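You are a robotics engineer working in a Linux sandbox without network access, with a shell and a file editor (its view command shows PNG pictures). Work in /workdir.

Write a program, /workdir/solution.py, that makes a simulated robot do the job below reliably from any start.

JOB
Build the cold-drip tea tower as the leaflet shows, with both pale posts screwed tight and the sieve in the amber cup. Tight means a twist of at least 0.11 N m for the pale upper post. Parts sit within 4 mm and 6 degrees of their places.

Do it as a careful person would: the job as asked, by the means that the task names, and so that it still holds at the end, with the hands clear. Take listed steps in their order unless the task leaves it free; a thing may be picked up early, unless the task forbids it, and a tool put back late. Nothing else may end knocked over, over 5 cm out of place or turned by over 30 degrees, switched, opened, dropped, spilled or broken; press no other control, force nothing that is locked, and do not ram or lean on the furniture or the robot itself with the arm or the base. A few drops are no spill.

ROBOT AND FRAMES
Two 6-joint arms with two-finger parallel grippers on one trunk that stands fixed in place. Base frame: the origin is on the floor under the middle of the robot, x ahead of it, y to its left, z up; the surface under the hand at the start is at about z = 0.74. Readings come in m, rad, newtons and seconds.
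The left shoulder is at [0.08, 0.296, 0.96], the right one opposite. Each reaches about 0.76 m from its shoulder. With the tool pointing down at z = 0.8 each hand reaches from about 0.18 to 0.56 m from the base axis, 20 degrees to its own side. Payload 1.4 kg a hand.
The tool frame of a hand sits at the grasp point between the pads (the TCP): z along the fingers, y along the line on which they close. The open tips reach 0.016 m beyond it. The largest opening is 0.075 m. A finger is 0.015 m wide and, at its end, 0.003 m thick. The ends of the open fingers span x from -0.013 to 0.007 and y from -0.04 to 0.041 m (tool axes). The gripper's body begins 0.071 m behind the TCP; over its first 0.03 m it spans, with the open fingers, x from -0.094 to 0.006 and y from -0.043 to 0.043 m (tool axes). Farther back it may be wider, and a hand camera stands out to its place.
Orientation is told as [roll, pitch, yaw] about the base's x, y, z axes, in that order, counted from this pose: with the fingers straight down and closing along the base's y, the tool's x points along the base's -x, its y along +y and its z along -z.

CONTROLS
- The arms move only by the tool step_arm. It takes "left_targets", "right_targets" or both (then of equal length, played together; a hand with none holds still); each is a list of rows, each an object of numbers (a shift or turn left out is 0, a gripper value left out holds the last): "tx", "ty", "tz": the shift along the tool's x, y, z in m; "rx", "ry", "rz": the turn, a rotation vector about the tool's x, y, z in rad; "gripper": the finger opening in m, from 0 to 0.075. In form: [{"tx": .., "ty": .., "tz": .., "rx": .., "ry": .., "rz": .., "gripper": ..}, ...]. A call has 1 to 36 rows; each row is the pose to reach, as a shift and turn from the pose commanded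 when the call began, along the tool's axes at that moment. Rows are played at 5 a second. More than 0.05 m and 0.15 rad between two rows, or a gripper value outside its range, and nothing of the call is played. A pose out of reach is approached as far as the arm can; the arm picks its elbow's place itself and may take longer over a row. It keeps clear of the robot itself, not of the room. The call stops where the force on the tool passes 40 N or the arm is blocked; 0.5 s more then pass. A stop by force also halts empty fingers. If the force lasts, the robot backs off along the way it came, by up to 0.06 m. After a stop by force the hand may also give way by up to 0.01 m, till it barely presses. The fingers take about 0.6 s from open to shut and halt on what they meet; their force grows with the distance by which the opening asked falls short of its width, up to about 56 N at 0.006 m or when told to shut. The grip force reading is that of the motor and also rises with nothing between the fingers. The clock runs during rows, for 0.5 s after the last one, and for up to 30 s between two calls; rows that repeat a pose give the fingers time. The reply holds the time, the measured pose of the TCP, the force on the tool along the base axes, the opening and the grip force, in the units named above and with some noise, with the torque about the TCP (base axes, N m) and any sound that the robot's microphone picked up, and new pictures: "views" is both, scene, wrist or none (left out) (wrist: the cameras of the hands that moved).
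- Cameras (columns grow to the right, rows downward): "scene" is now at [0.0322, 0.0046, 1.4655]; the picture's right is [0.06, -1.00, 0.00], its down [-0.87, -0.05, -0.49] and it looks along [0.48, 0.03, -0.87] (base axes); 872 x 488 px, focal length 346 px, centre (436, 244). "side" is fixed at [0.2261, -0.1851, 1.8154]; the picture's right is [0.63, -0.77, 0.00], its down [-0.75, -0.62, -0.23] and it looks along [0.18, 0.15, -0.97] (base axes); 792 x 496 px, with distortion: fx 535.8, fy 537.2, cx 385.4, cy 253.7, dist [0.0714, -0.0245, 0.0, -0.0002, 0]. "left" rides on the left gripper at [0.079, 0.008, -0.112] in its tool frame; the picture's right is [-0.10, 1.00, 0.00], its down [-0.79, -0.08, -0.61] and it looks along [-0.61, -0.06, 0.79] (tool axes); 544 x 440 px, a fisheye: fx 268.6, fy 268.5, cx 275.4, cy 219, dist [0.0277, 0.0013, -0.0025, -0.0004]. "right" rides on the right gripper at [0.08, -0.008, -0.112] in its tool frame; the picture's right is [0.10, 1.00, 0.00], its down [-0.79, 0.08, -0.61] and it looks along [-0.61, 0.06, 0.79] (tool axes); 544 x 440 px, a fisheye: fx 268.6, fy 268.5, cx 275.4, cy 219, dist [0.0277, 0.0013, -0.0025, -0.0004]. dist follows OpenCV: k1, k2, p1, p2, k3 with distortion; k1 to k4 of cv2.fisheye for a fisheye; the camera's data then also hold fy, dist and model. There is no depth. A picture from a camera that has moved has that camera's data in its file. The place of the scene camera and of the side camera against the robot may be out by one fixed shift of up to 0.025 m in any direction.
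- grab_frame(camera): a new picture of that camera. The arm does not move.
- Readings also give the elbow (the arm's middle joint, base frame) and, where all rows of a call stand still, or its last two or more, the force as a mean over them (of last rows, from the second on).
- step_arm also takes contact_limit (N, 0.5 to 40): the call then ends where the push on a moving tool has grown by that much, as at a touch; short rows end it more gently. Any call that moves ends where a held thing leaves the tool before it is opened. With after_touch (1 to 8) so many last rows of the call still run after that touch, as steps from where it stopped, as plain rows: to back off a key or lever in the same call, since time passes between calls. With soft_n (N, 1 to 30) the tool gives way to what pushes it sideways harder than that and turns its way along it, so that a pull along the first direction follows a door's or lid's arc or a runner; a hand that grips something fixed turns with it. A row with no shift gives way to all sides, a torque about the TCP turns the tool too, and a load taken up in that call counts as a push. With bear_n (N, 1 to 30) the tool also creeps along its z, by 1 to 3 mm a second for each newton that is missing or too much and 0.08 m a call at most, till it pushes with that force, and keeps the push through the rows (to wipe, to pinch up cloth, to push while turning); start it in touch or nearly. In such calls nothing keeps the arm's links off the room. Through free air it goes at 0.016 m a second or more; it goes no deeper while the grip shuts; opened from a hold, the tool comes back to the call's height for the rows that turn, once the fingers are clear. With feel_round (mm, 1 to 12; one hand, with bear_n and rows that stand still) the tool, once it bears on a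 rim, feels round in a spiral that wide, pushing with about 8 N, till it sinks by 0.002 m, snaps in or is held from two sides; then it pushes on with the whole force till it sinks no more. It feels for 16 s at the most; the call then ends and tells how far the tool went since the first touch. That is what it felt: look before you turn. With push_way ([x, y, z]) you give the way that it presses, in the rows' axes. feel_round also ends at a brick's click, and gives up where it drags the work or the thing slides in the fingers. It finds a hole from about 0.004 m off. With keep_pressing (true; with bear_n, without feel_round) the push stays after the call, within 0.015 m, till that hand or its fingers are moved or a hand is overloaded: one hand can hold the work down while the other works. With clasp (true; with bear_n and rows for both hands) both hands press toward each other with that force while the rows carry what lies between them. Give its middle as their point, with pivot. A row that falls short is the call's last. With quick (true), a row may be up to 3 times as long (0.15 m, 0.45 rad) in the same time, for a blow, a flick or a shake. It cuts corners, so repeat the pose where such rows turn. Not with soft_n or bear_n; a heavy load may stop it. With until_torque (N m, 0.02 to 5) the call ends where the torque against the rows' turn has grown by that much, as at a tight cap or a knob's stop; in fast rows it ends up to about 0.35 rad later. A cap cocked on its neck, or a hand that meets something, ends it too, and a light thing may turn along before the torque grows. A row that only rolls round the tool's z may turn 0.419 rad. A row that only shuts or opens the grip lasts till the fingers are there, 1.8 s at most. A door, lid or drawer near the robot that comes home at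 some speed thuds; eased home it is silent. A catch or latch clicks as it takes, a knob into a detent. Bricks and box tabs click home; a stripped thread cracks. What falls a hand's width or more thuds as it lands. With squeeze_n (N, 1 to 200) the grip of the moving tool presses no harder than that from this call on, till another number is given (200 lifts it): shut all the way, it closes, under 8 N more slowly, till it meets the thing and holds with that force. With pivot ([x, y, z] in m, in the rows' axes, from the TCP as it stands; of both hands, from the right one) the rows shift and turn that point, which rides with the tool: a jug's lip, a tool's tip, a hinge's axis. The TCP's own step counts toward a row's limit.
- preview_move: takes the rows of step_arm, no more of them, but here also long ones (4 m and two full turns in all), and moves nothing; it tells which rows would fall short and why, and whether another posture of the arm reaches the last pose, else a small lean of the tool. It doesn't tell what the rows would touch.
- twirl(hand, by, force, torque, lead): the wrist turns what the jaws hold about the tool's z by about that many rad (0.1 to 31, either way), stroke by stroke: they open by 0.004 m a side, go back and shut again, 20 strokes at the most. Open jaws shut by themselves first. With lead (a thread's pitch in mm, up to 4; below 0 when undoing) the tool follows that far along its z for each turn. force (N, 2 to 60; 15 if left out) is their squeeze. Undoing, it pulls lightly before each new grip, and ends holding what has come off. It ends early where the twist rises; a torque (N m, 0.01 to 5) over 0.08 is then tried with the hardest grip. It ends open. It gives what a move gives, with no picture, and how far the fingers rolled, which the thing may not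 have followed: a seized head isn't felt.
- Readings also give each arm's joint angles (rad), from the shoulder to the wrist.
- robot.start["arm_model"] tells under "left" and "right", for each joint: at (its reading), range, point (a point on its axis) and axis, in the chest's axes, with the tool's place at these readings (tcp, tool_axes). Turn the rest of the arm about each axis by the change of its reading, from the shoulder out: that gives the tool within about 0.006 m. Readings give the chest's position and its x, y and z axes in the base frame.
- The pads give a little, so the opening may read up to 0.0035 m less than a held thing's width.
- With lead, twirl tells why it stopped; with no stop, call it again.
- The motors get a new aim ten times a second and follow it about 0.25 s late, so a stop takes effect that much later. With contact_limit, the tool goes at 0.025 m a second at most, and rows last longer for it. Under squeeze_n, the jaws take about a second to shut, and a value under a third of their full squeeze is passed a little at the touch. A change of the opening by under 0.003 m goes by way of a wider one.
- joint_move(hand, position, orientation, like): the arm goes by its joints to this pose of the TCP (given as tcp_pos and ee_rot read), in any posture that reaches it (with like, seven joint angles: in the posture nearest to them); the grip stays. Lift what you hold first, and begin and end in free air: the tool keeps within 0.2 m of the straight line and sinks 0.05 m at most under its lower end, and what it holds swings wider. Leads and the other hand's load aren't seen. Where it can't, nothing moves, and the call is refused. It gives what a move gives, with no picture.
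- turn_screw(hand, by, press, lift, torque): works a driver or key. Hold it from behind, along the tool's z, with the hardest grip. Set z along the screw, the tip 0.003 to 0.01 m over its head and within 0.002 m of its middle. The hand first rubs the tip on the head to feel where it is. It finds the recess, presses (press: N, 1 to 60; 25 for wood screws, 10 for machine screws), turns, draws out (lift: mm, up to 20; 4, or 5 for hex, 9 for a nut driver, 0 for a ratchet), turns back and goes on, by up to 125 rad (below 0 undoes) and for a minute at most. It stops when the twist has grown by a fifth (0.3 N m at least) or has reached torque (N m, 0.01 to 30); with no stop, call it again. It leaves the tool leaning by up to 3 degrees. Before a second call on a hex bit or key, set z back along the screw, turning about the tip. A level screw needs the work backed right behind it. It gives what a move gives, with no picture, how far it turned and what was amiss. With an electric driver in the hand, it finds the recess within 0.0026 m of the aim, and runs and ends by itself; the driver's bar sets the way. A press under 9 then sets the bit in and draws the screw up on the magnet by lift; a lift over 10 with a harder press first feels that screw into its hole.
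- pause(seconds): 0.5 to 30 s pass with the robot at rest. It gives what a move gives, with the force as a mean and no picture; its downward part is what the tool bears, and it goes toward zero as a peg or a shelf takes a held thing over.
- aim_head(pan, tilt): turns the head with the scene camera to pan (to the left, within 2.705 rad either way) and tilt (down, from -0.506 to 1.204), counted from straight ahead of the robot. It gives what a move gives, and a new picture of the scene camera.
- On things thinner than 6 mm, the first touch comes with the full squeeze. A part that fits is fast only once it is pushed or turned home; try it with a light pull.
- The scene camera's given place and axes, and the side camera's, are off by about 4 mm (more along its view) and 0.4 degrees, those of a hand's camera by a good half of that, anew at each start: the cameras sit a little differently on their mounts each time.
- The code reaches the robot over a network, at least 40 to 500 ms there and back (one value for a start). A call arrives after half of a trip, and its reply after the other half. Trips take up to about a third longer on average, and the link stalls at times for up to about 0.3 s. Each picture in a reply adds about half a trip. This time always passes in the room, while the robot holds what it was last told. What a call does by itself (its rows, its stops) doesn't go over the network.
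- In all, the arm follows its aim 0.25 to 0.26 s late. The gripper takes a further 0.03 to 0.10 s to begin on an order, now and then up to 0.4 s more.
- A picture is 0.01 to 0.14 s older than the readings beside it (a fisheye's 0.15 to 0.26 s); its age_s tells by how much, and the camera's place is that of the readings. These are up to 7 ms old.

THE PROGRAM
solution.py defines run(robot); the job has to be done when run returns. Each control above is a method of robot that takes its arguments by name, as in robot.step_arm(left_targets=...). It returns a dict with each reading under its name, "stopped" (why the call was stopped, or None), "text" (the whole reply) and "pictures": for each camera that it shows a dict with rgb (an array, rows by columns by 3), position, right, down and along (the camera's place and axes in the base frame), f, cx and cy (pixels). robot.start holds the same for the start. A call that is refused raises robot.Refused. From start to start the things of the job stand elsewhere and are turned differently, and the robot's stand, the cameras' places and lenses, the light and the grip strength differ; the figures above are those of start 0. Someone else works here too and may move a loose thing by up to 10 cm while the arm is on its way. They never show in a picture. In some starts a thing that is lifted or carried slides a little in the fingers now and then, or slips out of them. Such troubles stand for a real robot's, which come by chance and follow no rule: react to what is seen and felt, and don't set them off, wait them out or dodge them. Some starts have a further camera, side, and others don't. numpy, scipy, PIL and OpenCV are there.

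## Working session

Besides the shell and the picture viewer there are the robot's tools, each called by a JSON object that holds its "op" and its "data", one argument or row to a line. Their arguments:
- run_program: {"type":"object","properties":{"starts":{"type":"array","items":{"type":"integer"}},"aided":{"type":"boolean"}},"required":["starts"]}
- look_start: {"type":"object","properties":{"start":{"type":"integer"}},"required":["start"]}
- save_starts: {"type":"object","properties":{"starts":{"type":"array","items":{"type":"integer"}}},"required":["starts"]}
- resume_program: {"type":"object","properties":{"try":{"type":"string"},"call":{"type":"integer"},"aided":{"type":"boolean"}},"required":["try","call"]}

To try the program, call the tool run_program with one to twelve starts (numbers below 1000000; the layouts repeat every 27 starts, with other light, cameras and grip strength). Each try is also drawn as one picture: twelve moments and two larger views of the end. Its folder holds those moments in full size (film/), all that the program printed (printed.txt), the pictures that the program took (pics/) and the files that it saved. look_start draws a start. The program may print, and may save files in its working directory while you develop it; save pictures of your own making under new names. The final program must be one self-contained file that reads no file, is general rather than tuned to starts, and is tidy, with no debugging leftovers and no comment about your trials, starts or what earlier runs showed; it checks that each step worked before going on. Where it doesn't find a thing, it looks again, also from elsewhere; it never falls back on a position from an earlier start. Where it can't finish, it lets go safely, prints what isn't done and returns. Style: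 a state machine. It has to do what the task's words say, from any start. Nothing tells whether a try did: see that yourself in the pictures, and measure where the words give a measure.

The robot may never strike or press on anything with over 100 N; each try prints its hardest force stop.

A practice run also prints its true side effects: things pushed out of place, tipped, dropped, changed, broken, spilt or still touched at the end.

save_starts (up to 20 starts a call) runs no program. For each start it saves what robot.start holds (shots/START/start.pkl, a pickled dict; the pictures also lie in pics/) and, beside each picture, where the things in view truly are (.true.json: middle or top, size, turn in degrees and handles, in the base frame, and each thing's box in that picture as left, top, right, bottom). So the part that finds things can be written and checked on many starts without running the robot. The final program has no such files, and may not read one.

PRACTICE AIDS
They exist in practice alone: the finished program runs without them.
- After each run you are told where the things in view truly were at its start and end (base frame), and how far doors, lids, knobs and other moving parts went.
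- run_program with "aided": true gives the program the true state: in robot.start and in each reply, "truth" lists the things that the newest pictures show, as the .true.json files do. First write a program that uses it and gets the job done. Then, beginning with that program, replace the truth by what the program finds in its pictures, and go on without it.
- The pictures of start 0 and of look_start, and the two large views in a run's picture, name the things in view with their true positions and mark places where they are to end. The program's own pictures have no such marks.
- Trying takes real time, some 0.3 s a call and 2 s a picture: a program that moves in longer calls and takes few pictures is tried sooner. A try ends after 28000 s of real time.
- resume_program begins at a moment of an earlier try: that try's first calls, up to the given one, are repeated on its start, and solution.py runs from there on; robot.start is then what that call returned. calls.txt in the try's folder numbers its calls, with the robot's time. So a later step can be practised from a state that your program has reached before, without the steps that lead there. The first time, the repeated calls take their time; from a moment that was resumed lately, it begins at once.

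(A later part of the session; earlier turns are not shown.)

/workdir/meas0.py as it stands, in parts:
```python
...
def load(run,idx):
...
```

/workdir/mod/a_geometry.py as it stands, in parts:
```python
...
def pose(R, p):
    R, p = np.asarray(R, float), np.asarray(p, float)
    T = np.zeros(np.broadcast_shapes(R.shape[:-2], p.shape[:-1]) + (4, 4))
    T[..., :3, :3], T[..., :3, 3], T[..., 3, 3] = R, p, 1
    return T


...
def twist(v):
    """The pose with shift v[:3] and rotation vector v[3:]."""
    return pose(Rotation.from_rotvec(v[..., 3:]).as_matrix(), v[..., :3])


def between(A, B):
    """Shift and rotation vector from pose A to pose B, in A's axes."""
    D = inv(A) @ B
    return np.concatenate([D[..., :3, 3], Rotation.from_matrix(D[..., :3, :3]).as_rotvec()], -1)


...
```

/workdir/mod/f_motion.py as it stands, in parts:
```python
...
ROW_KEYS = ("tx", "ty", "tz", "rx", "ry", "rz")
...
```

```bash
cd /workdir; cat mod/d_vision.py mod/e_plan.py
```

```text
from c_belief import *

# ---------------------------------------------------------------- matching shapes to pictures


class View:
    """A picture with the camera that took it."""

    def __init__(self, picture, camera):
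        self.camera, self.rgb = camera, picture["rgb"]
        self.focal = np.array([picture["f"], picture.get("fy", picture["f"])])
        self.centre = np.array([picture["cx"], picture["cy"]])
        self.fisheye = picture["dist"] if picture.get("model") == "fisheye" else None
        self.image = cv2.GaussianBlur(self.rgb.astype(np.float32), (0, 0), 0.6)
        lit = cv2.morphologyEx((self.rgb.max(2) > 12).astype(np.uint8), cv2.MORPH_CLOSE, np.ones((9, 9)))
        self.valid = cv2.erode(lit, np.ones((7, 7)), borderValue=0)

    def pixels(self, points):
        """Where points, given in the camera's frame, show in the picture."""
        if self.fisheye is None:
            return points[..., :2] / np.maximum(points[..., 2:], 1e-3) * self.focal + self.centre
        r = norm(points[..., :2]) + 1e-12
        angle = np.minimum(np.arctan2(r, points[..., 2]), 1.6)
        bent = angle * np.polyval([*self.fisheye[::-1], 1], angle * angle)
        return points[..., :2] * (bent / r)[..., None] * self.focal + self.centre

    def sample(self, image, pixels, how=cv2.INTER_LINEAR):
        grid = pixels.reshape(len(pixels), -1, 2).astype(np.float32)
        return cv2.remap(image, grid, None, how).reshape(pixels.shape[:-1] + image.shape[2:])

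    def shows(self, pixels):
        return self.sample(self.valid, pixels, cv2.INTER_NEAREST) > 0

    def evidence(self, low, high, tone):
        """For sixteen outward directions, how much each pixel of a window looks like an edge."""
        window = self.image[low[1]:high[1], low[0]:high[0]]
        level = 8 * (cv2.blur(window.mean(2), (5, 5))[..., None] + 30)
        across, down = (cv2.Sobel(window, cv2.CV_32F, k, 1 - k) / level for k in (1, 0))
        angles = np.arange(8, dtype=np.float32)[:, None, None, None] * np.float32(np.pi / 8)
        slopes = np.cos(angles) * across + np.sin(angles) * down
        size = norm(slopes)
        size = np.maximum(size - np.roll(size, 4, 0), 0)
        size = size / (size + 0.04)
        agrees = np.sign(slopes @ tone.astype(np.float32))
        maps = np.concatenate([size * (0.7 + 0.3 * agrees), size * (0.7 - 0.3 * agrees), size, size])
        return np.array([cv2.GaussianBlur(m, (0, 0), 1.0) - 0.6 * cv2.blur(m, (13, 13)) for m in maps])


def blocked(shape, T, points, eye, margin):
    """Which lines of sight from an eye to points pass through a shape at pose T."""
    points, eye = apply(inv(T), points), apply(inv(T), eye[None])
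    way, length = unit(eye - points) + 1e-9, norm(eye - points)
    a, b = (shape.low - 2 * MM - points) / way, (shape.high + 2 * MM - points) / way
    near, far = np.maximum(np.minimum(a, b).max(1), 2 * MM), np.minimum(np.maximum(a, b).min(1), length)
    hit = near < far
    if hit.any():
        steps = np.linspace(near[hit], far[hit], int(min(60, (far - near).max() / (2 * MM) + 2)), axis=1)
        clear = shape.distance(points[hit, None] + steps[..., None] * way[hit, None])
        hit[hit] = (clear < np.minimum(margin, 0.1 * steps - 0.8 * MM)).any(1)
    return hit


def hidden(points, eye, screens, balls):
    """Which points an eye can't see behind screens (shape, pose, margin) or spheres (centres, radii)."""
    centres, radii = balls
    outside = norm(centres - eye) > radii + 0.02
    centres, radii = centres[outside] - eye, radii[outside]
    way = unit(points - eye)
    depth = np.clip(way @ centres.T, 0, norm(points - eye)[:, None])
    out = (norm(depth[..., None] * way[:, None] - centres) < radii).any(1)
    for shape, T, margin in screens:
        if not out.all():
            out[~out] = blocked(shape, T, points[~out], eye, margin)
    return out


class Match:
    """A shape's edges laid over a view; finds the small move of the shape that fits them best.

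    A move is a shift and a turn about the shape's origin, in the room's axes, relative to the camera.
    """

    def __init__(self, view, shape, T, screens, balls):
        self.view, self.camera = view, view.camera.world()
        eye = self.camera[:3, 3]
        rows = shape.edges(apply(inv(T), eye[None])[0])
        apart = shape.spacing * MM * view.focal[0] / norm(apply(T, shape.middle[None])[0] - eye)
        rows = rows[::max(1, int(2.5 / apart))]
        points = apply(T, rows[:, :3])
        seen = view.shows(view.pixels(apply(inv(self.camera), points)))
        own = [(shape, T, -0.4 * MM)] if shape.opaque else []
        seen[seen] = ~hidden(points[seen], eye, own + screens, balls)
        self.rows, self.share = rows[seen], rows[seen, 12].sum() / rows[:, 12].sum()
        self.weight, self.tone, self.outline = self.rows[:, 12], self.rows[:, 9:12], self.rows[:, 13]
        self.usable = self.weight.sum() > 8
        self.start = T

    def layout(self, move):
        """Pixels, outward normals and the pixels' derivatives by a further move."""
        T = nudge(self.start, move)
        to_camera = inv(self.camera)
        points = apply(to_camera @ T, self.rows[:, :3])
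        pixels = self.view.pixels(points)
        slope = (self.view.pixels(points[:, None] + 1e-5 * to_camera[:3, :3].T) - pixels[:, None]) / 1e-5
        slope = np.swapaxes(slope, 1, 2)
        lever, tangent, outward = (self.rows[:, k:k + 3] @ T[:3, :3].T for k in (0, 3, 6))
        normal = unit((slope @ tangent[..., None])[:, ::-1, 0] * [-1, 1])
        normal *= np.where(((slope @ outward[..., None])[..., 0] * normal).sum(1) < 0, -1, 1)[:, None]
        return pixels, normal, np.concatenate([slope, np.cross(lever[:, None], slope)], 2)

    def search(self, cov, count=3):
        """The most promising moves within a covariance, by sampling."""
        pixels, normal, J = self.layout(np.zeros(6))
        across = (normal[..., None] * J).sum(1)
        stiffness = across.T @ across / len(across)
        extent = np.sqrt(np.abs(np.linalg.eigvals(cov @ stiffness)))
        if extent.max() < 0.6:
            return [np.zeros(6)]
        pick = RANDOM.permutation(len(pixels))[:110]
        pixels, normal, J, weight = pixels[pick], normal[pick], J[pick], self.weight[pick]
        border = 3.5 * np.sqrt(((J @ cov) * J).sum(2).max()) + 8
        low = np.maximum(pixels.min(0) - border, 0).astype(int)
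        high = np.minimum(pixels.max(0) + border, self.view.valid.shape[::-1]).astype(int)
        tone = unit(self.tone.sum(0))
        maps = self.view.evidence(low, high, tone)
        layer = np.round(np.arctan2(normal[:, 1], normal[:, 0]) / (np.pi / 8)).astype(int) % 16
        layer += 16 * (self.tone[pick] @ tone < 0.7)
        precision = np.linalg.inv(cov)

        def score(moves):
            at = (moves @ J.reshape(-1, 6).T).reshape(len(moves), -1, 2) + (pixels - low + 0.5)
            at = np.clip(at.astype(int), 0, high - low - 1)
            fit = maps[layer, at[..., 1], at[..., 0]] @ weight / weight.sum()
            return 120 * fit - 0.5 * ((moves @ precision) * moves).sum(1)

        def draw(cov, n):
            return RANDOM.standard_normal((n, 6)) @ np.linalg.cholesky(cov).T

        moves = draw(1.7 * cov, int(np.clip(25 * np.prod(1 + extent / 1.2), 300, 15000)))
        for step in (1.5, 1.0, 0.6, 0.4):
            best = moves[np.argsort(-score(moves))[:60]]
            jitter = np.linalg.inv(2 * precision + stiffness / step ** 2)
            moves = np.vstack([best, np.repeat(best, 10, 0) + draw(jitter, 600)])
        moves, chosen = moves[np.argsort(-score(moves))[:200]], []
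        while len(moves) and len(chosen) < count:
            chosen.append(moves[0])
            moves = moves[(((moves - moves[0]) @ stiffness) * (moves - moves[0])).sum(1) > 1.5 ** 2]
        return chosen

    def offsets(self, pixels, normal, reach):
        """How far along each normal the picture's edge lies, and how clear it is."""
        steps = np.arange(-reach - 1.5, reach + 1.6, 0.5)
        sideways = np.array([-1.0, 0.0, 1.0])[:, None] * normal[:, None, None, ::-1] * [-1, 1]
        grid = pixels[:, None, None] + steps[:, None, None] * normal[:, None, None] + sideways
        profile = self.view.sample(self.view.image, grid).mean(2)
        slope = profile[:, 2:] - profile[:, :-2]
        size = norm(slope)
        clear = size / (profile[:, 1:-1].mean(2) + 30)
        clear = np.clip((clear - 0.012) / (clear + 0.04), 0, 1)
        clear *= np.where((slope * self.tone[:, None]).sum(2) < 0, 0.5, 1)
        peak = (size[:, 1:-1] >= size[:, :-2]) & (size[:, 1:-1] > size[:, 2:])
        merit = peak * clear[:, 1:-1] * np.exp(-0.5 * (steps[2:-2] / (0.7 * reach)) ** 2)
        i, k = np.arange(len(pixels)), merit.argmax(1) + 1
        a, b, c = size[i, k - 1], size[i, k], size[i, k + 1]
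        offset = steps[k + 1] + np.clip(0.25 * (a - c) / np.minimum(a - 2 * b + c, -1e-6), -0.5, 0.5)
        return offset, clear[i, k] * (merit.max(1) > 0)

    def refine(self, move, cov):
        """Settles a move on the edges; gives it with its information, its gradient and the share that fits."""
        precision = np.linalg.inv(cov)
        for reach, scale in ((3.0, 1.6), (2.0, 1.0), (1.5, 0.7), (1.5, 0.6)):
            pixels, normal, J = self.layout(move)
            offset, clear = self.offsets(pixels, normal, reach)
            J = np.c_[(normal[..., None] * J).sum(1), self.outline]
            step = np.zeros(7)
            for _ in range(3):
                fits = 1 / (1 + ((offset - J @ step) / scale) ** 2) ** 2
                w = self.weight * clear * fits / 0.35 ** 2 / (1 + self.weight.sum() / 60)
                H, g = J.T @ (w[:, None] * J), J.T @ (w * offset)
                H[6, 6] += 1 / 0.25 ** 2
                step = np.linalg.solve(H + np.pad(precision, (0, 1)), g - np.r_[precision @ move, 0])
            move = move + step[:6]
        g = g[:6] - H[:6, 6] * g[6] / H[6, 6]
        H = H[:6, :6] - np.outer(H[:6, 6], H[:6, 6]) / H[6, 6]
        found = np.minimum(2 * clear, 1) * np.exp(-0.5 * ((offset - J @ step) / 0.6) ** 2)
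        return Fit(move, H, g + H @ (move - step[:6]), found @ self.weight / self.weight.sum(),
                   move @ precision @ move, self.share, pixels, found)

    def best(self, cov):
        cov = cov + 1e-12 * np.eye(6)
        fits = [self.refine(move, cov) for move in [np.zeros(6)] + self.search(cov)]
        return max(fits, key=lambda fit: 80 * fit.quality - 0.5 * fit.surprise)


Fit = collections.namedtuple("Fit", "move information pull quality surprise share pixels found")
GOOD_FIT = 0.5


class Scene:
    """The things, hands and cameras of the room, kept in line with the pictures."""

    def __init__(self, start):
        self.belief = Belief()
        self.hands = {side: Hand(self.belief, side, start) for side in SIDE}
        self.head = Body(self.belief, "scene").put(picture_pose(start["pictures"]["scene"]), spread(14, 14, 0.5, 0.5))
        self.things, self.wall = [], 0.72

    def other(self, hand):
        return next(h for h in self.hands.values() if h is not hand)

    def add(self, name, shape):
        self.things.append(Body(self.belief, name, shape))
        return self.things[-1]

    def placed(self):
        return [thing for thing in self.things if thing.base is not None]

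    def covers(self, but=None, hands=None):
        """What can hide a thing: screens (shape, pose, margin) and spheres."""
        screens = [(t.shape, t.world(), 0.5 * MM) for t in self.placed() if t is not but and t.shape.opaque]
        hands = hands or self.hands.values()
        screens += [(PLATE, np.eye(4), 0.0)] + [(FINGER, T, 1.5 * MM) for hand in hands for T in hand.finger_poses()]
        balls = [hand.balls(hand.true_q()) for hand in hands]
        return screens, [np.concatenate(part) for part in zip(*balls)]

    def find_mount(self, hand, view):
        """Corrects where a hand's camera sits by the outlines of its open fingers."""
        for pad, T in zip(hand.pads, hand.finger_poses()):
            pad.put(T, spread(0.1, 0.1, 0, 0), hand)
        return self.observe([view], hand.pads, ([], (np.zeros((0, 3)), np.zeros(0))))

    def observe(self, views, things, covers=None):
        """Corrects the belief by these things' edges in these views; gives the fit of each pair in sight."""
        belief = self.belief
        mean, cov = belief.mean.copy(), belief.cov.copy()
        factors, fits = {}, {}
        for _, thing, view in itertools.product(range(2), things, views):
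            T = thing.world()
            match = Match(view, thing.shape, T, *(covers or self.covers(thing)))
            if not match.usable:
                continue
            A = adjoint(np.eye(3), -T[:3, 3]) @ (thing.motion() - view.camera.motion())
            fit = fits[thing, view] = match.best(A @ belief.cov @ A.T * (4 if (thing, view) in factors else 1))
            factors.pop((thing, view), None)
            if fit.quality > GOOD_FIT:
                information = A.T @ fit.information @ A
                factors[thing, view] = information, A.T @ fit.pull + information @ (belief.mean - mean)
            information = sum((f[0] for f in factors.values()), np.zeros_like(cov))
            posterior = np.linalg.solve(np.eye(len(mean)) + cov @ information, cov)
            belief.cov = (posterior + posterior.T) / 2
            belief.mean = mean + belief.cov @ sum((f[1] for f in factors.values()), np.zeros_like(mean))
        return fits
from d_vision import *

# ---------------------------------------------------------------- keeping clear of things

FAR, OPEN = 0.04, 0.075


class Space:
    """What one arm, with its opening and its load, has to keep clear of."""

    def __init__(self, scene, hand, gap, ignore=(), extra=(), alone=False):
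        """extra lists further obstacles as (shape, pose); alone leaves out the other arm."""
        self.hand, self.gap, self.wall = hand, gap, scene.wall
        self.solids = [(t.shape, t.world()) for t in scene.placed() if t not in ignore and t is not hand.held]
        self.solids += [(PLATE, np.eye(4)), *extra]
        other = scene.other(hand)
        self.others = None if alone else other.balls(other.true_q(), other.gap)
        self.load = hand.held and (hand.held.shape, hand.held.local())

    def spheres(self, q):
        centres, radii = self.hand.balls(q, self.gap)
        if self.load:
            shape, T = self.load
            carried = apply(links(self.hand.side, q)[-1] @ T, shape.spheres[:, :3])
            centres, radii = np.concatenate([centres, carried], -2), np.r_[radii, shape.spheres[:, 3]]
        return centres, radii

    def gaps(self, centres, radii):
        """The distance of each sphere from the nearest obstacle, up to FAR."""
        points, radii = centres.reshape(-1, 3), np.broadcast_to(radii, centres.shape[:-1]).ravel()
        least = np.minimum(np.minimum(points[:, 2] - TABLE, self.wall - points[:, 1]) - radii, FAR)
        reach = radii + FAR
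        for shape, T in self.solids:
            local = (points - T[:3, 3]) @ T[:3, :3]
            outside = np.maximum(shape.low - local, local - shape.high)
            near = np.flatnonzero(np.maximum(np.maximum(outside[:, 0], outside[:, 1]), outside[:, 2]) < reach)
            if len(near):
                least[near] = np.minimum(least[near], shape.distance(local[near]) - radii[near])
        if self.others:
            others, sizes = self.others
            inside = ((points > others.min(0) - 0.14) & (points < others.max(0) + 0.14)).all(1)
            for near in np.array_split(np.flatnonzero(inside), len(points) // 20000 + 1):
                apart = (cdist(points[near], others) - sizes).min(1) - radii[near]
                least[near] = np.minimum(least[near], apart - 0.008)
        return least.reshape(centres.shape[:-1])

    def clearance(self, q):
        return self.gaps(*self.spheres(q)).min(-1)

    def route(self, goal, margin=0.018):
        """Joint positions from where the arm is to the goal, with clear straight legs between; or None."""
        start = self.hand.true_q()
        share = RANDOM.choice([0, 0, 1, 1, 0.25, 0.5, 0.75], (500, 1))
        vias = start + share * (goal - start)
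        detour = RANDOM.normal([0, -0.25, 0.1, 0, 0, 0], [0.3, 0.35, 0.35, 0.15, 0.2, 0.4], (500, 6))
        detour[:, 3] -= detour[:, 1] + detour[:, 2]
        vias = np.clip(vias + detour * RANDOM.uniform(0.1, 1.6, (500, 1)), JOINT_LOW + 0.06, JOINT_HIGH - 0.06)
        vias = vias[joint_room(vias) > 0.05]
        nodes = np.vstack([start, goal, vias[self.clearance(vias) > margin + 0.004][:160]])
        ends = self.gaps(*self.spheres(nodes[:2]))
        where = np.c_[links(self.hand.side, nodes)[-1][:, :3, 3], 0.12 * nodes]
        cost = cdist(where, where) + 0.05
        checked = set()
        for _ in range(400):
            previous = dijkstra(cost, indices=1, return_predecessors=True)[1]
            if previous[0] < 0:
                break
            path = [0]
            while path[-1] != 1:
                path.append(previous[path[-1]])
            for leg in zip(path, path[1:]):
                if leg not in checked and not self.leg_clear(nodes[list(leg)], nodes[:2], ends, margin):
                    cost[leg] = cost[leg[::-1]] = np.inf
                    break
                checked.add(leg)
            else:
                return nodes[path]
        return self.route(goal, margin / 2) if margin > 0.006 else None

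    def leg_clear(self, leg, tips, ends, margin):
        """Whether a leg keeps the margin; near the route's tips it need only be as clear as they are."""
        q = np.linspace(*leg, int(abs(leg[1] - leg[0]) @ [0.7, 0.7, 0.5, 0.25, 0.2, 0.12] / 0.02) + 3)
        eased = ends[:, None] - 1.5 * MM + 0.08 * norm(q - tips[:, None])[..., None]
        return (self.gaps(*self.spheres(q)) > np.minimum(eased.min(0), margin)).all()

    def rate(self, poses):
        """Rates sequences of tool poses (k, n, 4, 4): 0 is roomy, less is cramped, minus infinity impossible."""
        q = joints(self.hand.side, poses)
        room = np.minimum(joint_room(q), joint_room(self.hand.reading(q))).min(1)
        rating = np.full(len(poses), -np.inf)
        able = np.flatnonzero(room > 0.01)
        if len(able):
            centres, radii = self.hand.balls(q[able], self.gap)
            gaps = self.gaps(centres, radii).min(1)
            finger = np.arange(len(radii)) >= len(radii) - 2 * len(FINGER.spheres)
            cramp = np.exp(-gaps / np.where(finger, 3 * MM, 8 * MM))
            cost = np.exp(-room[able] / 0.12) + 0.08 * cramp[:, finger].sum(1) + 2 * cramp[:, ~finger].max(1)
            rating[able] = np.where((gaps > np.where(finger, 1 * MM, 4 * MM)).all(1), -cost, -np.inf)
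        return rating


BACK_OFF = 0.06


def opening(width):
    return min(width + 0.018, OPEN)


def access(scene, hand, part, T, rise, wanted):
    """Rates a part's wanted grasps (by manner and way) for taking it at pose T or leaving it there."""
    shape, table = part.shape, np.full(wanted.shape, -np.inf)
    for width in np.unique(shape.widths):
        chosen = wanted & (shape.widths == width)[:, None]
        tools = T @ shape.grasps[chosen]
        coming = tools[:, None] @ shift(z=np.linspace(-BACK_OFF, 0, 5))
        rating = Space(scene, hand, opening(width), [part], [(shape, T)], alone=True).rate(coming)
        able = np.isfinite(rating)
        rising = shift(z=np.array([0.5, 1]) * rise) @ tools[able, None]
        rating[able] += 0.5 * Space(scene, hand, width, [part], alone=True).rate(rising)
        table[chosen] = rating
    return table


def take_ratings(scene, hand, part, T, rise):
    """Rates all grasps for taking a part; those near its axis and from above are better."""
    shape = part.shape
    table = access(scene, hand, part, T, rise, np.ones((len(shape.grasps), 1), bool) & shape.ways)
    return table - 8 * norm(shape.grasps[..., :2, 3]) - 0.3 * (1 + shape.grasps[..., 2, 2])


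Transfer = collections.namedtuple("Transfer", "rating hand part grasp width goal")


def transfer(scene, hand, part, take, goal, rise):
    """The best way to leave a part at a goal, given how its grasps rate for taking it."""
    shape, turns = part.shape, range(0, WAYS, WAYS // part.shape.fold)
    leave = access(scene, hand, part, goal, rise, np.any([np.roll(np.isfinite(take), k, 1) for k in turns], 0))
    both = np.array([take + np.roll(leave, -k, 1) for k in turns])
    k, manner, way = np.unravel_index(both.argmax(), both.shape)
    return Transfer(both.max(), hand, part, shape.grasps[manner, way], shape.widths[manner],
                    goal @ turn(2, 2 * np.pi * k / shape.fold))


def stroke_plan(scene, post):
    """The best way to turn a standing post clockwise: rating, hand, first grasp and the angle of a stroke."""
    shape, plans = post.shape, []
    for hand in scene.hands.values():
        table = access(scene, hand, post, upright(post.world()), 0.0, np.ones(shape.grasps.shape[:2], bool))
        for flats in range(1, 6):
            worst = np.where(shape.ways, np.min([np.roll(table, k, 1) for k in range(3 * flats + 1)], 0), -np.inf)
            best = np.unravel_index(worst.argmax(), worst.shape)
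            plans.append((worst[best] + np.log(flats), hand, shape.grasps[best], flats * np.pi / 4))
    return max(plans, key=lambda plan: plan[0])


def viewpoints(scene, hand, points, merit, distance=(0.13, 0.24), extra=(), count=4000):
    """Joint angles from which a hand's camera sees the points well, best first.

    merit rates the directions from the points to the camera; extra lists spheres to keep clear of.
    """
    target, mount = points.mean(0), hand.camera.local()
    toward = target - shoulder(hand.side)
    tools = tool_pose(np.zeros(3), np.arctan2(toward[1], toward[0]) + RANDOM.uniform(-1.4, 1.4, count),
                      RANDOM.uniform(-0.3, 1.7, count), RANDOM.uniform(-1.9, 1.9, count))
    rays = unit(np.c_[RANDOM.uniform(-0.5, 0.5, count), RANDOM.uniform(-0.55, -0.1, count), np.ones(count)])
    cameras, far = tools @ mount, RANDOM.uniform(*distance, count)
    ways = -(cameras[:, :3, :3] @ rays[..., None])[..., 0]
    tools[:, :3, 3] = target + far[:, None] * ways - cameras[:, :3, 3]
    q = joints(hand.side, tools)
    value = merit(ways) - 2 * far - 0.05 * norm(q - hand.q)
    order = np.flatnonzero(joint_room(q) > 0.1)
    order = order[np.argsort(-value[order])][:500]
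    space = Space(scene, hand, hand.gap)
    space.others = [np.concatenate(part) for part in zip(space.others, *extra)]
    order = order[space.clearance(q[order]) > 0.02][:40]
    screens, balls = scene.covers(hands=[scene.other(hand)])
    for k in order:
        camera = tools[k] @ mount
        own = [(FINGER, tools[k] @ inv(hand.world()) @ T, 3 * MM) for T in hand.finger_poses()]
        spheres = [np.concatenate(part) for part in zip(balls, hand.balls(q[k]))]
        sight = unit(apply(inv(camera), points))
        seen = (sight[:, 2] > 0.6) & (abs(sight[:, 1]) < 0.68) & ~hidden(points, camera[:3, 3], screens + own, spheres)
        value[k] += 3 * seen.mean()
    return q[order[np.argsort(-value[order])]]
```

```bash
cd /workdir; cat mod/f_motion.py mod/g_skills.py; cat exp3.py devkit.py devrun.py
```

```text
from e_plan import *

# ---------------------------------------------------------------- moving and looking

ROW_KEYS = ("tx", "ty", "tz", "rx", "ry", "rz")
FRICTION = np.array([0.03, 0.12, 0.05, 0.5, 0.4, 0.4]) * DEG


class Trouble(Exception):
    """A step did not go as it should."""


def subdivide(side, q):
    """Rows of joint angles from the first of q through the others, in strides that the robot accepts."""
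    rows = []
    for a, b in zip(q, q[1:]):
        poses = links(side, np.linspace(a, b, 11))[-1]
        strides = between(poses[:-1], poses[1:])
        n = int(10 * max(norm(strides[:, :3]).max() / 0.038, norm(strides[:, 3:]).max() / 0.12)) + 1
        rows += list(np.linspace(a, b, n + 1)[1:])
    return rows


class Arms:
    """Moves the hands to true poses in the room and takes pictures."""

    def __init__(self, robot, scene):
        self.robot, self.scene, self.reply = robot, scene, robot.start

    def call(self, control, **arguments):
        try:
            self.reply = getattr(self.robot, control)(**arguments)
        except self.robot.Refused as refusal:
            raise Trouble(f"a move was refused ({refusal})") from None
        for hand in self.scene.hands.values():
            hand.note(self.reply)
        return self.reply

    def play(self, hand, commands, gap=None, **options):
        """Plays commanded poses as rows; gives why that stopped early, or None."""
        for first in range(0, len(commands), 36):
            part = np.array(commands[first:first + 36])
            rows = [dict(zip(ROW_KEYS, map(float, row))) for row in between(hand.command, part)]
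            rows = rows if gap is None else [dict(row, gripper=float(gap)) for row in rows]
            reply = self.call("step_arm", **{hand.side + "_targets": rows}, **options)
            stopped = reply["stopped"] or next((key for key in reply if "out of reach" in key), None)
            hand.command = hand.read if stopped else part[-1]
            if stopped:
                return stopped
        return None

    def follow(self, hand, q, gap=None, **options):
        """Plays true joint angles as rows, leading each joint by its friction in the way that it turns."""
        if np.isnan(q).any():
            raise Trouble("a pose is out of reach")
        lead = np.nan_to_num(joints(hand.side, hand.command) - hand.q)
        lead, last, rows = np.clip(lead, -FRICTION - 0.3 * DEG, FRICTION + 0.3 * DEG), hand.q, []
        for row in subdivide(hand.side, np.vstack([hand.q, hand.reading(q)])):
            lead = lead + (FRICTION * np.sign(row - last) - lead) * np.minimum(abs(row - last) / (0.3 * DEG), 1)
            rows.append(row + lead)
            last = row
        return self.play(hand, links(hand.side, np.array(rows + rows[-1:]))[-1], gap, **options)

    def line(self, hand, T, step=0.012, gap=None, **options):
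        """Goes straight to a true pose; gives why that stopped early, or None."""
        way = between(hand.world(), T)
        n = int(max(norm(way[:3]) / step, norm(way[3:]) / 0.1)) + 1
        poses = hand.world() @ twist(np.arange(1, n + 1)[:, None] / n * way)
        return self.follow(hand, joints(hand.side, poses), gap, **options)

    def travel(self, hand, q, gap=None):
        """Goes to true joint angles by a route that is clear of everything."""
        route = Space(self.scene, hand, max(gap or 0, hand.gap)).route(q)
        if route is None:
            raise Trouble("no clear way")
        rows = []
        for a, b in zip(route, route[1:]):
            ease = (b - a) * min(0.04 / (abs(b - a).max() + 1e-9), 0.3)
            rows += [a + ease, b - ease, b]
        stopped = self.follow(hand, np.array(rows), gap)
        if stopped:
            raise Trouble(f"a move was cut short ({stopped})")

    def grip(self, hand, gap, squeeze=None):
        return self.play(hand, [hand.command], gap, **({"squeeze_n": squeeze} if squeeze else {}))

    def views(self, cameras):
        """New pictures from these cameras, with the arms at rest."""
        self.call("pause", seconds=0.5)
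        for hand in self.scene.hands.values():
            hand.drift()
        return [View(self.robot.grab_frame(camera=c.name)["pictures"][c.name], c) for c in cameras]
from f_motion import *

# ---------------------------------------------------------------- handling parts

TOUCH = 12
PITCH = 1.5 * MM / (2 * np.pi)


def log(*words):
    pass


class Skills:
    def __init__(self, robot):
        self.scene = Scene(robot.start)
        self.arms = Arms(robot, self.scene)
        self.built = {}

    def goal(self, step):
        """Where a step's part belongs, going by where its supports are now."""
        places = [self.built[name].world() @ shift(step.x * MM, 0, step.z * MM) for name in step.on]
        if len(places) == 1:
            return places[0]
        a, b = (T[:3, 3] for T in places)
        return shift(*(a + b) / 2) @ turn(2, np.arctan2(a[1] - b[1], a[0] - b[0]))

    def look(self, hands, wanted=()):
        """Takes pictures and corrects the belief by what is near; gives the best fit of each wanted thing."""
        views = self.arms.views([hand.camera for hand in hands])
        eyes = np.array([hand.camera.world()[:3, 3] for hand in hands])
        near = [t for t in self.scene.placed() if t not in wanted and norm(eyes - t.world()[:3, 3]).min() < 0.35]
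        fits = self.scene.observe(views, near + list(wanted))
        return [max((fits[t, v].quality for v in views if (t, v) in fits), default=0) for t in wanted]

    def park(self, hand):
        self.arms.travel(hand, joints(hand.side, tool_pose((0.24, 0.46 * SIDE[hand.side], 0.99), 0.5 * SIDE[hand.side])))

    def go(self, hand, T, gap=None, then=()):
        """Travels to a true pose, first moving the other hand aside if it is in the way of it or what follows."""
        other, q = self.scene.other(hand), joints(hand.side, np.array([T, *then]))
        if np.isnan(q).any():
            raise Trouble("a pose is out of reach")
        centres, radii = Space(self.scene, hand, gap or hand.gap).spheres(q)
        others, sizes = other.balls(other.true_q(), other.gap)
        if (cdist(centres.reshape(-1, 3), others) - sizes - np.tile(radii, len(q))[:, None]).min() < 0.035:
            self.park(other)
        self.arms.travel(hand, q[0], gap)

    def watch(self, hand, points, worker, poses):
        """Brings a hand's camera to see points from the side, clear of where the worker is and will be."""
        own = unit((poses[0] @ worker.camera.local())[:3, 3] - points.mean(0))
        centres, radii = Space(self.scene, worker, worker.gap + 0.02).spheres(joints(worker.side, np.array(poses)))
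        reserved = [(centres.reshape(-1, 3), np.tile(radii, len(poses)))]

        def merit(ways):
            return -abs(ways @ own) - 2 * abs(ways[:, 2] - 0.35)

        for q in viewpoints(self.scene, hand, points, merit, extra=reserved)[:3]:
            try:
                self.arms.travel(hand, q, OPEN)
                return True
            except Trouble as trouble:
                log("watch", trouble)
        return False

    def take(self, plan, rise):
        hand, part, arms = plan.hand, plan.part, self.arms
        self.go(hand, part.world() @ plan.grasp @ shift(z=-BACK_OFF), opening(plan.width), [part.world() @ plan.grasp])
        for back in (0.03, 0.008, 0.0):
            if back:
                part.loosen(spread(1, 0, 0, 1))
                quality, = self.look([hand], [part])
                if quality < GOOD_FIT:
                    raise Trouble(f"the {part.name} is not where it was")
            wanted = part.world() @ plan.grasp @ shift(z=-back)
            stopped = arms.line(hand, wanted)
        log("approach", quality, between(wanted, hand.world()), stopped)
        miss = between(part.world() @ plan.grasp, hand.world()) * [1, 0, 1, 0, 1, 0]
        arms.grip(hand, 0, part.shape.squeeze)
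        if abs(hand.gap - plan.width) > 0.004:
            raise Trouble(f"the {part.name} is not between the fingers")
        part.put(hand.world() @ inv(plan.grasp @ twist(miss)), unsure((1.2, 0.3, 1.2), (0.7, 2, 0.7)), hand, hand.world())
        part.loosen(spread(0, 0, 0, 2))
        hand.held = part
        stopped = arms.line(hand, shift(z=rise) @ hand.world(), 0.008)
        quality, = self.look([hand], [part])
        log("held", hand.gap, quality, between(plan.grasp, inv(part.local())), stopped)

    def place(self, plan, step):
        hand, part, arms = plan.hand, plan.part, self.arms
        other, entry = self.scene.other(hand), step.entry * MM
        way = turn(2, heading(inv(self.goal(step)) @ plan.goal))

        def tool(height):
            return self.goal(step) @ shift(z=height) @ way @ inv(part.local())

        def miss():
            return between(self.goal(step) @ way, part.world())

        self.go(hand, tool(entry + 0.025), then=[tool(0)])
        points = apply(self.goal(step) @ shift(z=entry / 2), part.shape.curves[::10, :3] * [1, 1, 0.3])
        eyes = [hand, other][:1 + self.watch(other, points, hand, [tool(entry + 0.025), tool(0), tool(0) @ shift(z=-BACK_OFF)])]
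        supports = [self.built[name] for name in step.on]
        for attempt in range(4):
            for height in (entry + 0.010, entry + 0.0025):
                part.loosen(unsure((0.5, 0.1, 0.5), (0.2, 1, 0.2)), hand.world())
                fits = self.look(eyes, supports + [part])
                arms.line(hand, tool(height), 0.005)
            for k in range(4):
                if norm(miss()[:2]) + 0.03 * norm(miss()[3:]) < 1.1 * MM:
                    break
                arms.line(hand, tool(height))
            log("above", fits, k, miss())
            for height in np.linspace(height, 0.5 * MM, int(entry / 0.007) + 2)[1:]:
                stopped = arms.line(hand, tool(height), 0.003, contact_limit=TOUCH)
                log("down", height * 1e3, miss(), stopped, hand.force[2])
                if stopped or miss()[2] > height + 3 * MM:
                    break
            part.loosen(unsure((1.5, 0.2, 1.5), (0.5, 2, 0.5)), hand.world())
            self.built["plinth"].loosen(spread(0.5, 0, 0, 0.3))
            fits = self.look(eyes, supports + [part])
            log("seated", fits, miss())
            if miss()[2] < max(3 * MM, entry / 3):
                return eyes
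            arms.line(hand, shift(z=entry + 0.01 - miss()[2]) @ hand.world(), 0.005)
        raise Trouble(f"the {step.name} does not go in")

    def release(self, plan, support, eyes):
        hand, part, arms = plan.hand, plan.part, self.arms
        arms.grip(hand, opening(plan.width))
        hand.held = None
        part.put(part.world(), spread(1, 1.5, 1.5, 2), support)
        arms.line(hand, hand.world() @ shift(z=-BACK_OFF))
        return self.look(eyes, [part])

    def screw(self, post):
        """Turns a post down its stud, stroke by stroke, until the twist shows that it is tight."""
        arms, dark = self.arms, post.parent
        _, hand, grasp, angle = stroke_plan(self.scene, post)
        log("screw", hand.side, angle / DEG, lean(grasp @ pose(DOWN, np.zeros(3))) / DEG)
        gap, shares = opening(post.shape.widths[0]), np.linspace(0, 1, int(angle / 0.075) + 2)
        sweep = shift(z=-shares * angle * PITCH) @ turn(2, -shares * angle) @ grasp
        self.go(hand, upright(post.world()) @ grasp @ shift(z=-BACK_OFF), gap, upright(post.world()) @ sweep[::4])
        self.look([hand], [dark, post])
        arms.line(hand, upright(post.world()) @ grasp @ shift(z=-0.015))
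        for stroke in range(int(6 * 2 * np.pi / angle)):
            post.loosen(spread(0.5, 0.5, 0.5, 2))
            fits = self.look([hand], [dark, post])
            axis = upright(post.world())
            arms.line(hand, axis @ grasp)
            arms.grip(hand, 0, 25)
            before = hand.torque[2]
            stopped = arms.follow(hand, joints(hand.side, axis @ shift(z=-0.5 * MM) @ sweep[1:]), until_torque=0.2)
            turned = heading(inv(axis) @ hand.world() @ inv(grasp))
            log("stroke", fits, (inv(dark.world()) @ axis)[2, 3] / MM, turned / DEG, before, hand.torque[2], hand.gap, stopped)
            post.put(post.world() @ shift(z=-(-turned % (2 * np.pi)) * PITCH) @ turn(2, wrap(turned, np.pi / 4)), spread(0.5, 0.5, 0.5, 2), dark)
            if stopped:
                log("held", arms.call("pause", seconds=0.5)[hand.side + "_ft_torque"])
            arms.grip(hand, gap)
            if stopped:
                break
            arms.follow(hand, joints(hand.side, axis @ sweep[-2::-1][::2]))
        arms.line(hand, hand.world() @ shift(z=-BACK_OFF))
        log("tight", self.look([hand], [dark, post]), between(dark.world(), post.world()))
from devkit import *
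def run(robot):
    rec=instrument(robot)
    try: work(rec)
    finally: rec.save()
def work(rec):
    sk=Skills(rec); sc=sk.scene=sk.arms.scene=aided_scene(rec.start,start_no()); sk.built['plinth']=named(sc,'plinth')[0]
    for h,hand in sc.hands.items():
        v=View(rec.start['pictures'][h],hand.camera); sc.find_mount(hand,v); sc.observe([v],named(sc,'plinth','board','yoke'))
    for st in STEPS:
        plans=[transfer(sc,hand,part,take_ratings(sc,hand,part,part.world(),.03),sk.goal(st),st.entry*MM+.02) for part in sc.placed() if part.shape is st.shape and part not in sk.built.values() for hand in sc.hands.values()]
        plan=max(plans,key=lambda p:p.rating); log('STEP',st.name,plan.hand.side,plan.rating,lean(plan.grasp@pose(DOWN,[0,0,0]))/DEG,plan.width)
        sk.take(plan,.035); eyes=sk.place(plan,st); sk.built[st.name]=plan.part
        log('released',sk.release(plan,sk.built[st.on[0]],eyes),between(sk.goal(st),plan.part.world()))
        if st.shape is PALE_POST: sk.screw(plan.part)
        checkpoint(sk,st.name.replace(' ',''))
# logging, overlays and checkpoints for development runs
from devrun import *
import g_skills,b_parts,b_shapes,d_vision,io
from g_skills import *
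SH={id(v):k for m in (b_shapes,b_parts) for k,v in vars(m).items() if isinstance(v,Shape)}
class P(pickle.Pickler):
    def persistent_id(s,o): return SH.get(id(o)) if isinstance(o,Shape) else ('robot' if isinstance(o,Rec) else None)
def checkpoint(obj,name):
    obj.arms.reply={}; P(open(f'ck_{name}.pkl','wb')).dump(obj); log('CHECKPOINT',name)
def restore(path,rec):
    class U(pickle.Unpickler):
        def persistent_load(s,k): return rec if k=='robot' else getattr(b_parts,k)
    return U(open('/workdir/runs/'+path,'rb')).load()
STATE=dict(rec=None,n=0)
def fmt(w):
    if isinstance(w,np.ndarray) and w.shape==(6,): return '[%s mm %s deg]'%(' '.join('%.1f'%x for x in w[:3]/MM),' '.join('%.1f'%x for x in w[3:]/DEG))
    if isinstance(w,(float,np.floating)): return '%.3g'%w
    if isinstance(w,(list,tuple)): return '('+' '.join(map(fmt,w))+')'
    return str(w)[:110]
def log(*w):
    r=STATE['rec']; open('log.txt','a').write(f"c{len(r.log)} p{STATE['n']} t{r.r.get('time_s',0):.0f} "+' '.join(fmt(x) for x in w if x is not None)+'\n')
_observe=Scene.observe
def observe(self,views,things,covers=None):
    fits=_observe(self,views,things,covers); os.makedirs('ov',exist_ok=True)
    for v in views:
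        F=[(t,f) for (t,w),f in fits.items() if w is v]; STATE['n']+=1
        im=overlay(v,[f for _,f in F],2,label=f"p{STATE['n']} {v.camera.name} "+' '.join(f'{t.name[:5]}{f.quality:.2f}' for t,f in F[::-1]))
        cv2.imwrite(f"ov/{STATE['n']}.jpg",im[...,::-1],[1,88])
    return fits
def instrument(robot):
    rec=Rec(robot); STATE['rec']=rec; Scene.observe=observe
    for m in list(sys.modules.values()):
        if getattr(m,'__file__','') and '/workdir/mod/' in (m.__file__ or '') and hasattr(m,'log'): m.log=log
    return rec
# development run support (aided start, recording)
from dev import *
from f_motion import *
import glob,os
cv2.setNumThreads(1)
KIND={'tower plinth':PLINTH,'post board':BOARD,'glassware board':BOARD,'dark lower post':DARK_POST,'pale upper post':PALE_POST,'wooden yoke':YOKE,'glass beaker':BEAKER,'amber brewing cup':CUP,'steel sieve':SIEVE,'blue water flask':FLASK,'wooden flask lid':LID,'tower leaflet':LEAFLET}
def true_pose(t):
    if t['tilt']>20 and 'flask' in t['name'] and 'lid' not in t['name']: return FLASK_POSES.get(tuple(t['centre']),shift(*t['centre'])@turn(2,t['yaw']*DEG)@turn(0,t['tilt']*DEG)@shift(z=-.0365))
    return shift(*t['centre'][:2],t['foot_top_z'][0])@turn(2,t['yaw']*DEG)
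FLASK_POSES={}
def layout(k):
    tr={}
    for f in glob.glob(f'/workdir/shots/{k%27}/pics/*.true.json'):
        for t in json.load(open(f))['things']: tr[t['name'],tuple(t['centre'])]=t
    return list(tr.values())
def aided_scene(start,k,loose=1.0):
    sc=Scene(start); L=layout(k)
    if not any('leaflet' in t['name'] for t in L):
        b=[t for t in L if t['name']=='glassware board'][0]; L.append(dict(name='tower leaflet',centre=[b['centre'][0]+.31,b['centre'][1]+.07,0],foot_top_z=[.74],yaw=-90,tilt=0))
    for t in sorted(L,key=lambda t:list(KIND).index(t['name'])):
        s=KIND[t['name']]
        b=sc.add(s.name,s).put(true_pose(t),spread(.5,.2,.05,.5) if s is PLINTH else spread(loose,.3,.1,loose))
        if s is BOARD:
            c=RACK if 'post' in t['name'] else STAND; sc.add(c.name,c).put(b.world(),spread(0,0,0,0),b)
    return sc
def named(sc,*names): return [t for n in names for t in sc.placed() if t.name==n]
class Rec:
    """robot proxy that records replies and pictures"""
    def __init__(s,robot): s.robot=robot; s.start=robot.start; s.Refused=robot.Refused; s.log=[]; s.shots=[]; s.r=robot.start; s.tag=''
    def __getattr__(s,name):
        def f(**kw):
            r=getattr(s.robot,name)(**kw); lite={k:v for k,v in r.items() if k not in('pictures','truth','text')}
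            if name=='grab_frame': s.shots.append(dict(cam=kw['camera'],tag=s.tag,pic=r['pictures'][kw['camera']],r=s.r,n=len(s.log),truth=r.get('truth')))
            else: s.r=lite
            s.log.append((name,kw,lite)); return r
        return f
    def save(s): pickle.dump(dict(shots=s.shots,log=s.log,start=s.start),open('data.pkl','wb'))
def start_no(): return int(os.getcwd().split('start')[-1])
```

```bash
cd /workdir; for s in 3 9; do echo == $s; grep -n -A40 'CHECKPOINT secondpalepost' runs/018_start$s/log.txt | cut -c1-170; grep -E 'stroke|held|tight' runs/018_start$s/log.txt | grep -B2 -A1 -E 'tight' | cut -c1-220; done; cat dev.py | head -80; cat ov.py
```

```text
== 3
95:c436 p108 t816 CHECKPOINT secondpalepost
96-c436 p108 t816 STEP amber cup right -0.529 15 0.053
97-c444 p110 t830 approach 0.706 [-7.2 8.6 -2.0 mm -0.3 -0.6 -1.1 deg]
c310 p83 t531 stroke (0.468 0.838) 109 -35.5 -0.03 0.02 0.0208 stopped in row 10 (left hand): the torque grew by the amount asked; the commanded pose is now the measured one
c311 p83 t532 held (-0.05 -0.08 0.01)
c315 p84 t536 tight (0.779 0.846) [0.8 -0.4 108.4 mm 0.9 -0.8 -103.3 deg]
c327 p87 t552 held 0.0205 0.828 [3.0 -0.0 -1.4 mm -1.2 -0.5 -0.6 deg]
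--
c431 p107 t811 stroke (0.707 0.78) 110 -109 -0.03 -0.15 0.0208 stopped in row 27 (right hand): the torque grew by the amount asked; the commanded pose is now the measured on
c432 p107 t812 held (-0.11 0.01 -0.09)
c436 p108 t816 tight (0.65 0.786) [0.5 -0.1 109.2 mm 0.3 0.5 -162.3 deg]
== 9
104:c505 p120 t896 CHECKPOINT secondpalepost
105-c505 p120 t896 STEP amber cup right -0.763 45 0.053
106-c514 p122 t915 approach 0.553 [-0.3 -4.8 -0.2 mm -0.2 -0.3 0.6 deg]
107-c518 p123 t920 held 0.0526 0.52 [-1.0 -0.0 2.1 mm -0.2 -0.5 -0.1 deg]
108-c532 p127 t943 above (0.79 0.462) 3 [6.0 -3.2 27.5 mm 0.2 -0.5 -0.6 deg]
109-c533 p127 t944 down 18.5 [8.6 -1.9 26.0 mm 0.5 -1.4 -0.8 deg] 2.2
110-c536 p129 t946 seated (0.621 0.502) [9.2 -1.4 23.0 mm 0.9 -1.4 -0.9 deg]
111-c549 p133 t960 above (0.795 0.801) 3 [6.8 -2.4 27.9 mm 0.6 -0.5 -0.7 deg]
112-c550 p133 t962 down 18.5 [6.6 -2.0 22.4 mm 0.9 -0.8 -0.7 deg] 0
113-c553 p135 t963 seated (0.806 0.546) [6.5 -2.1 23.4 mm 1.1 -0.7 -0.8 deg]
114-c566 p139 t977 above (0.809 0.745) 3 [6.0 -2.1 26.6 mm 0.6 -0.2 -0.7 deg]
115-c567 p139 t978 down 18.5 [6.1 -1.8 22.3 mm 0.7 -0.3 -0.6 deg] -0.2
116-c570 p141 t980 seated (0.808 0.531) [6.9 -2.3 23.1 mm 1.0 -0.5 -0.7 deg]
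117-c583 p145 t994 above (0.808 0.812) 3 [6.5 -1.6 25.8 mm 0.6 -0.5 -0.8 deg]
118-c584 p145 t996 down 18.5 [6.7 -1.4 22.6 mm 0.7 -0.7 -0.4 deg] 0.5
119-c587 p147 t997 seated (0.806 0.532) [6.8 -1.9 23.4 mm 0.8 -0.5 -0.5 deg]
c337 p89 t560 stroke (0.877 0.866) 109 -28.5 -0.04 0.01 0.0208 stopped in row 8 (left hand): the torque grew by the amount asked; the commanded pose is now the measured one
c338 p89 t561 held (-0.03 -0.08 0.02)
c342 p90 t566 tight (0.906 0.829) [0.9 -0.3 108.5 mm -0.4 -0.2 -89.0 deg]
c354 p93 t581 held 0.0204 0.791 [1.8 -0.1 -1.3 mm -0.8 -0.3 0.1 deg]
--
c500 p119 t890 stroke (0.836 0.88) 109 -31.5 0 -0.19 0.0207 stopped in row 9 (left hand): the torque grew by the amount asked; the commanded pose is now the measured one
c501 p119 t891 held (-0.03 -0.04 -0.14)
c505 p120 t896 tight (0.772 0.799) [0.8 -0.7 108.4 mm 0.3 -0.9 -147.6 deg]
c518 p123 t920 held 0.0526 0.52 [-1.0 -0.0 2.1 mm -0.2 -0.5 -0.1 deg]
# development helpers
import sys; sys.path.insert(0,'/workdir/mod')
from d_vision import *
import pickle,time,json
from PIL import Image
np.set_printoptions(precision=2,suppress=True,linewidth=200)
def overlay(view,fits,scale=2,crop=None,size=None,label='',gamma=.75):
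    im=cv2.resize((255*(view.rgb/255.)**gamma).astype(np.uint8),None,fx=scale,fy=scale,interpolation=cv2.INTER_CUBIC)
    for f in fits:
        for u,g in zip(f.pixels,f.found):
            if np.all(np.abs(u)<2000): cv2.circle(im,tuple(np.round(((u+.5)*scale-.5)*16).astype(int)),13,(0,255,0) if g>.4 else (255,0,255),-1,cv2.LINE_AA,4)
    if size is not None and fits:
        c=(fits[0].pixels.min(0)+fits[0].pixels.max(0))/2 if crop is None else np.array(crop)
        im=cv2.getRectSubPix(im,(int(size[0]*scale),int(size[1]*scale)),tuple(map(float,np.round(c*scale)+.5)))
    if view.fisheye is not None: im=np.ascontiguousarray(im[::-1,::-1])
    cv2.putText(im,label,(3,13),0,.45,(255,255,0),1,cv2.LINE_AA)
    return im
def tile(ims,cols,out='/workdir/tmp/m.png'):
    h=max(i.shape[0] for i in ims);w=max(i.shape[1] for i in ims)
    W=np.zeros((h*((len(ims)+cols-1)//cols),w*cols,3),np.uint8)
    for k,i in enumerate(ims): W[(k//cols)*h:(k//cols)*h+i.shape[0],(k%cols)*w:(k%cols)*w+i.shape[1]]=i
    Image.fromarray(W).save(out)
def param_terms(match,fit,make,par,free,reach=2.0):
    """normal equations over (move6, params) for one match"""
    eye=apply(inv(match.start),match.camera[None,:3,3])[0]
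    base=make(**par).edges(eye); idx=np.array([np.argmin(np.abs(base[:,:9]-r[:9]).sum(1)) for r in match.rows])
    px,n,J=match.layout(fit.move); off,clear=match.offsets(px,n,reach); T=nudge(match.start,fit.move)
    Jn=(n[...,None]*J).sum(1); cols=[]
    for k in free:
        for e in (1e-4,-1e-4):
            rows=cached(make,par,k,e).edges(eye)
            if len(rows)==len(base) and np.abs(rows[:,:3]-base[:,:3]).max()<1e-5: break
        cols.append(((((rows[idx,:3]-base[idx,:3])@T[:3,:3].T)*Jn[:,:3]).sum(1)/e) if len(rows)==len(base) else np.zeros(len(idx)))
    Jf=np.column_stack([Jn]+cols); w=match.weight*clear/(1+(off/(reach*.5))**2)**2/.35**2/(1+match.weight.sum()/60)
    return Jf.T@(w[:,None]*Jf),Jf.T@(w*(off+Jn@fit.move))
_c={}
def cached(make,par,k,e):
    key=(make,tuple(par.items()),k,e)
    if key not in _c:
        if len(_c)>300: _c.clear()
        _c[key]=make(**{**par,k:par[k]+e})
    return _c[key]
# usage: ov.py run cols scale n[:l,t,w,h] ...   (crop in overlay pixels)
from dev import *
ims=[]
for a in sys.argv[4:]:
    n,*c=a.split(':')
    for k in (range(*map(int,n.split('-'))) if '-' in n else [int(n)]):
        im=cv2.imread(f'runs/{sys.argv[1]}/ov/{k}.jpg')[...,::-1]
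        if c: l,t,w,h=map(int,c[0].split(',')); im=im[t:t+h,l:l+w]
        im=cv2.resize(im,None,fx=float(sys.argv[3]),fy=float(sys.argv[3]),interpolation=cv2.INTER_AREA); cv2.putText(im,str(k),(3,im.shape[0]-5),0,.5,(255,255,0),1); ims.append(im)
tile(ims,int(sys.argv[2]))
```

```bash
cd /workdir; cat > an9.py <<'E'
from devrun import *
run,side=sys.argv[1],sys.argv[2]
D=pickle.load(open(f'runs/{run}/data.pkl','rb'))
def rd(r,s): return pose(Rotation.from_euler('xyz',r[s+'_ee_rot']).as_matrix()@DOWN,r[s+'_tcp_pos'])
cmd=rd(D['start'],side); last=np.zeros(6)
for n,(name,kw,r) in enumerate(D['log']):
    if name!='step_arm': continue
    st=r['stopped'] or next((k for k in r if 'out of reach' in k),None)
    if side+'_targets' in kw:
        row=kw[side+'_targets'][-1]; cmd=cmd@twist(np.array([row[k] for k in ROW_KEYS]))
        if st: cmd=rd(r,side)
    elif not st: continue
    d=between(cmd,rd(r,side)); dw=np.r_[cmd[:3,:3]@d[:3]/MM,cmd[:3,:3]@d[3:]/DEG]
    if st or (side+'_targets' in kw and (n%12==0 or abs(dw-last)[:3].max()>3.5)): print(n,side+'_targets' in kw,dw.round(1),(st or '')[:150])
    if side+'_targets' in kw: last=dw
E
python3 an9.py 018_start9 right | cut -c1-200| tail -40; python3 an9.py 018_start3 right | cut -c1-200| tail -14
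```

```text
0 True [-1.9 -0.2  1.  -0.   0.6 -0.5] 
9 True [-0.2  0.9 -4.2  0.2  0.1  0.4] 
12 True [-2.6 -0.7  0.4 -0.4  1.   0.5] 
24 True [-2.  -0.8  0.5 -0.1  0.6 -0.2] 
30 True [ 2.2  1.7 -0.8  0.3 -0.3  0.5] 
48 True [-1.2 -1.9 -0.6 -0.8  0.1 -0.2] 
84 True [ 2.3  0.3 -0.6  0.3 -0.5 -0.3] 
86 True [-1.7 -2.  -0.2 -0.7  0.2  0.1] 
215 True [ 3.1  0.1 -1.5  0.2 -0.7 -0.7] 
336 False [ 1.   0.  -0.8  0.1 -0.2 -0.4] stopped in row 8 (left hand): the torque grew by the amount asked; the commanded pose is now the measured one
378 True [ 3.9  1.4 -2.1  0.1 -0.8 -0.9] 
499 False [ 2.3  0.8 -1.4  0.3 -0.4 -0.6] stopped in row 9 (left hand): the torque grew by the amount asked; the commanded pose is now the measured one
506 True [ 4.2 -0.5  2.   0.2  0.6 -0.8] 
515 True [ 4.9  2.3 -4.1  0.8 -0.2 -1. ] 
518 True [ 5.7 -1.4  0.2  0.1  0.7  0.2] 
528 True [ 6.2 -1.3  0.9  0.1 -0.1 -0.3] 
532 True [ 8.1 -1.6  7.3 -0.2 -1.1 -0.6] 
536 True [ 7.1 -0.2  2.4 -0.  -0.4 -0.4] 
540 True [ 6.8 -0.  -3.3  0.5  0.3 -0.4] 
544 True [ 6.6 -1.4  1.9  0.2  0.6 -0.4] 
561 True [ 5.4 -1.8  0.2  0.6  0.5 -0.9] 
564 True [ 5.4 -1.7  0.2  0.7  0.5 -0.9] 
360 True [ 1.4  1.9  3.4  0.7 -0.2  0.6] 
372 True [ 2.1 -0.6  3.1 -0.1 -0.7 -0.8] 
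395 True [ 0.8  3.   3.6  1.2 -0.1  0.1] 
396 True [0.6 1.5 3.3 1.  0.  0. ] 
408 True [ 2.  -0.2  3.  -0.  -0.5 -0.4] 
416 True [ 1.9  3.   4.8  0.9 -0.3  0.6] 
423 True [ 1.   2.7  4.5  1.1 -0.3  0.5] 
430 True [0. 0. 0. 0. 0. 0.] stopped in row 27 (right hand): the torque grew by the amount asked; the commanded pose is now the measured one
432 True [-0.1 -0.8 -0.8 -0.3  0.1  0.4] 
433 True [ 0.7  3.  -3.3 -0.1  0.3  1.5] 
436 True [ 6.7  4.1  2.1 -0.5  0.2  0.5] 
442 True [ 3.2 -3.4  6.9 -2.5  1.2  1. ] 
443 True [ 7.6  3.7  3.3 -0.7  0.1  1.5] 
444 True [ 8.9  4.8  2.  -0.1 -0.1  1.2] 
```

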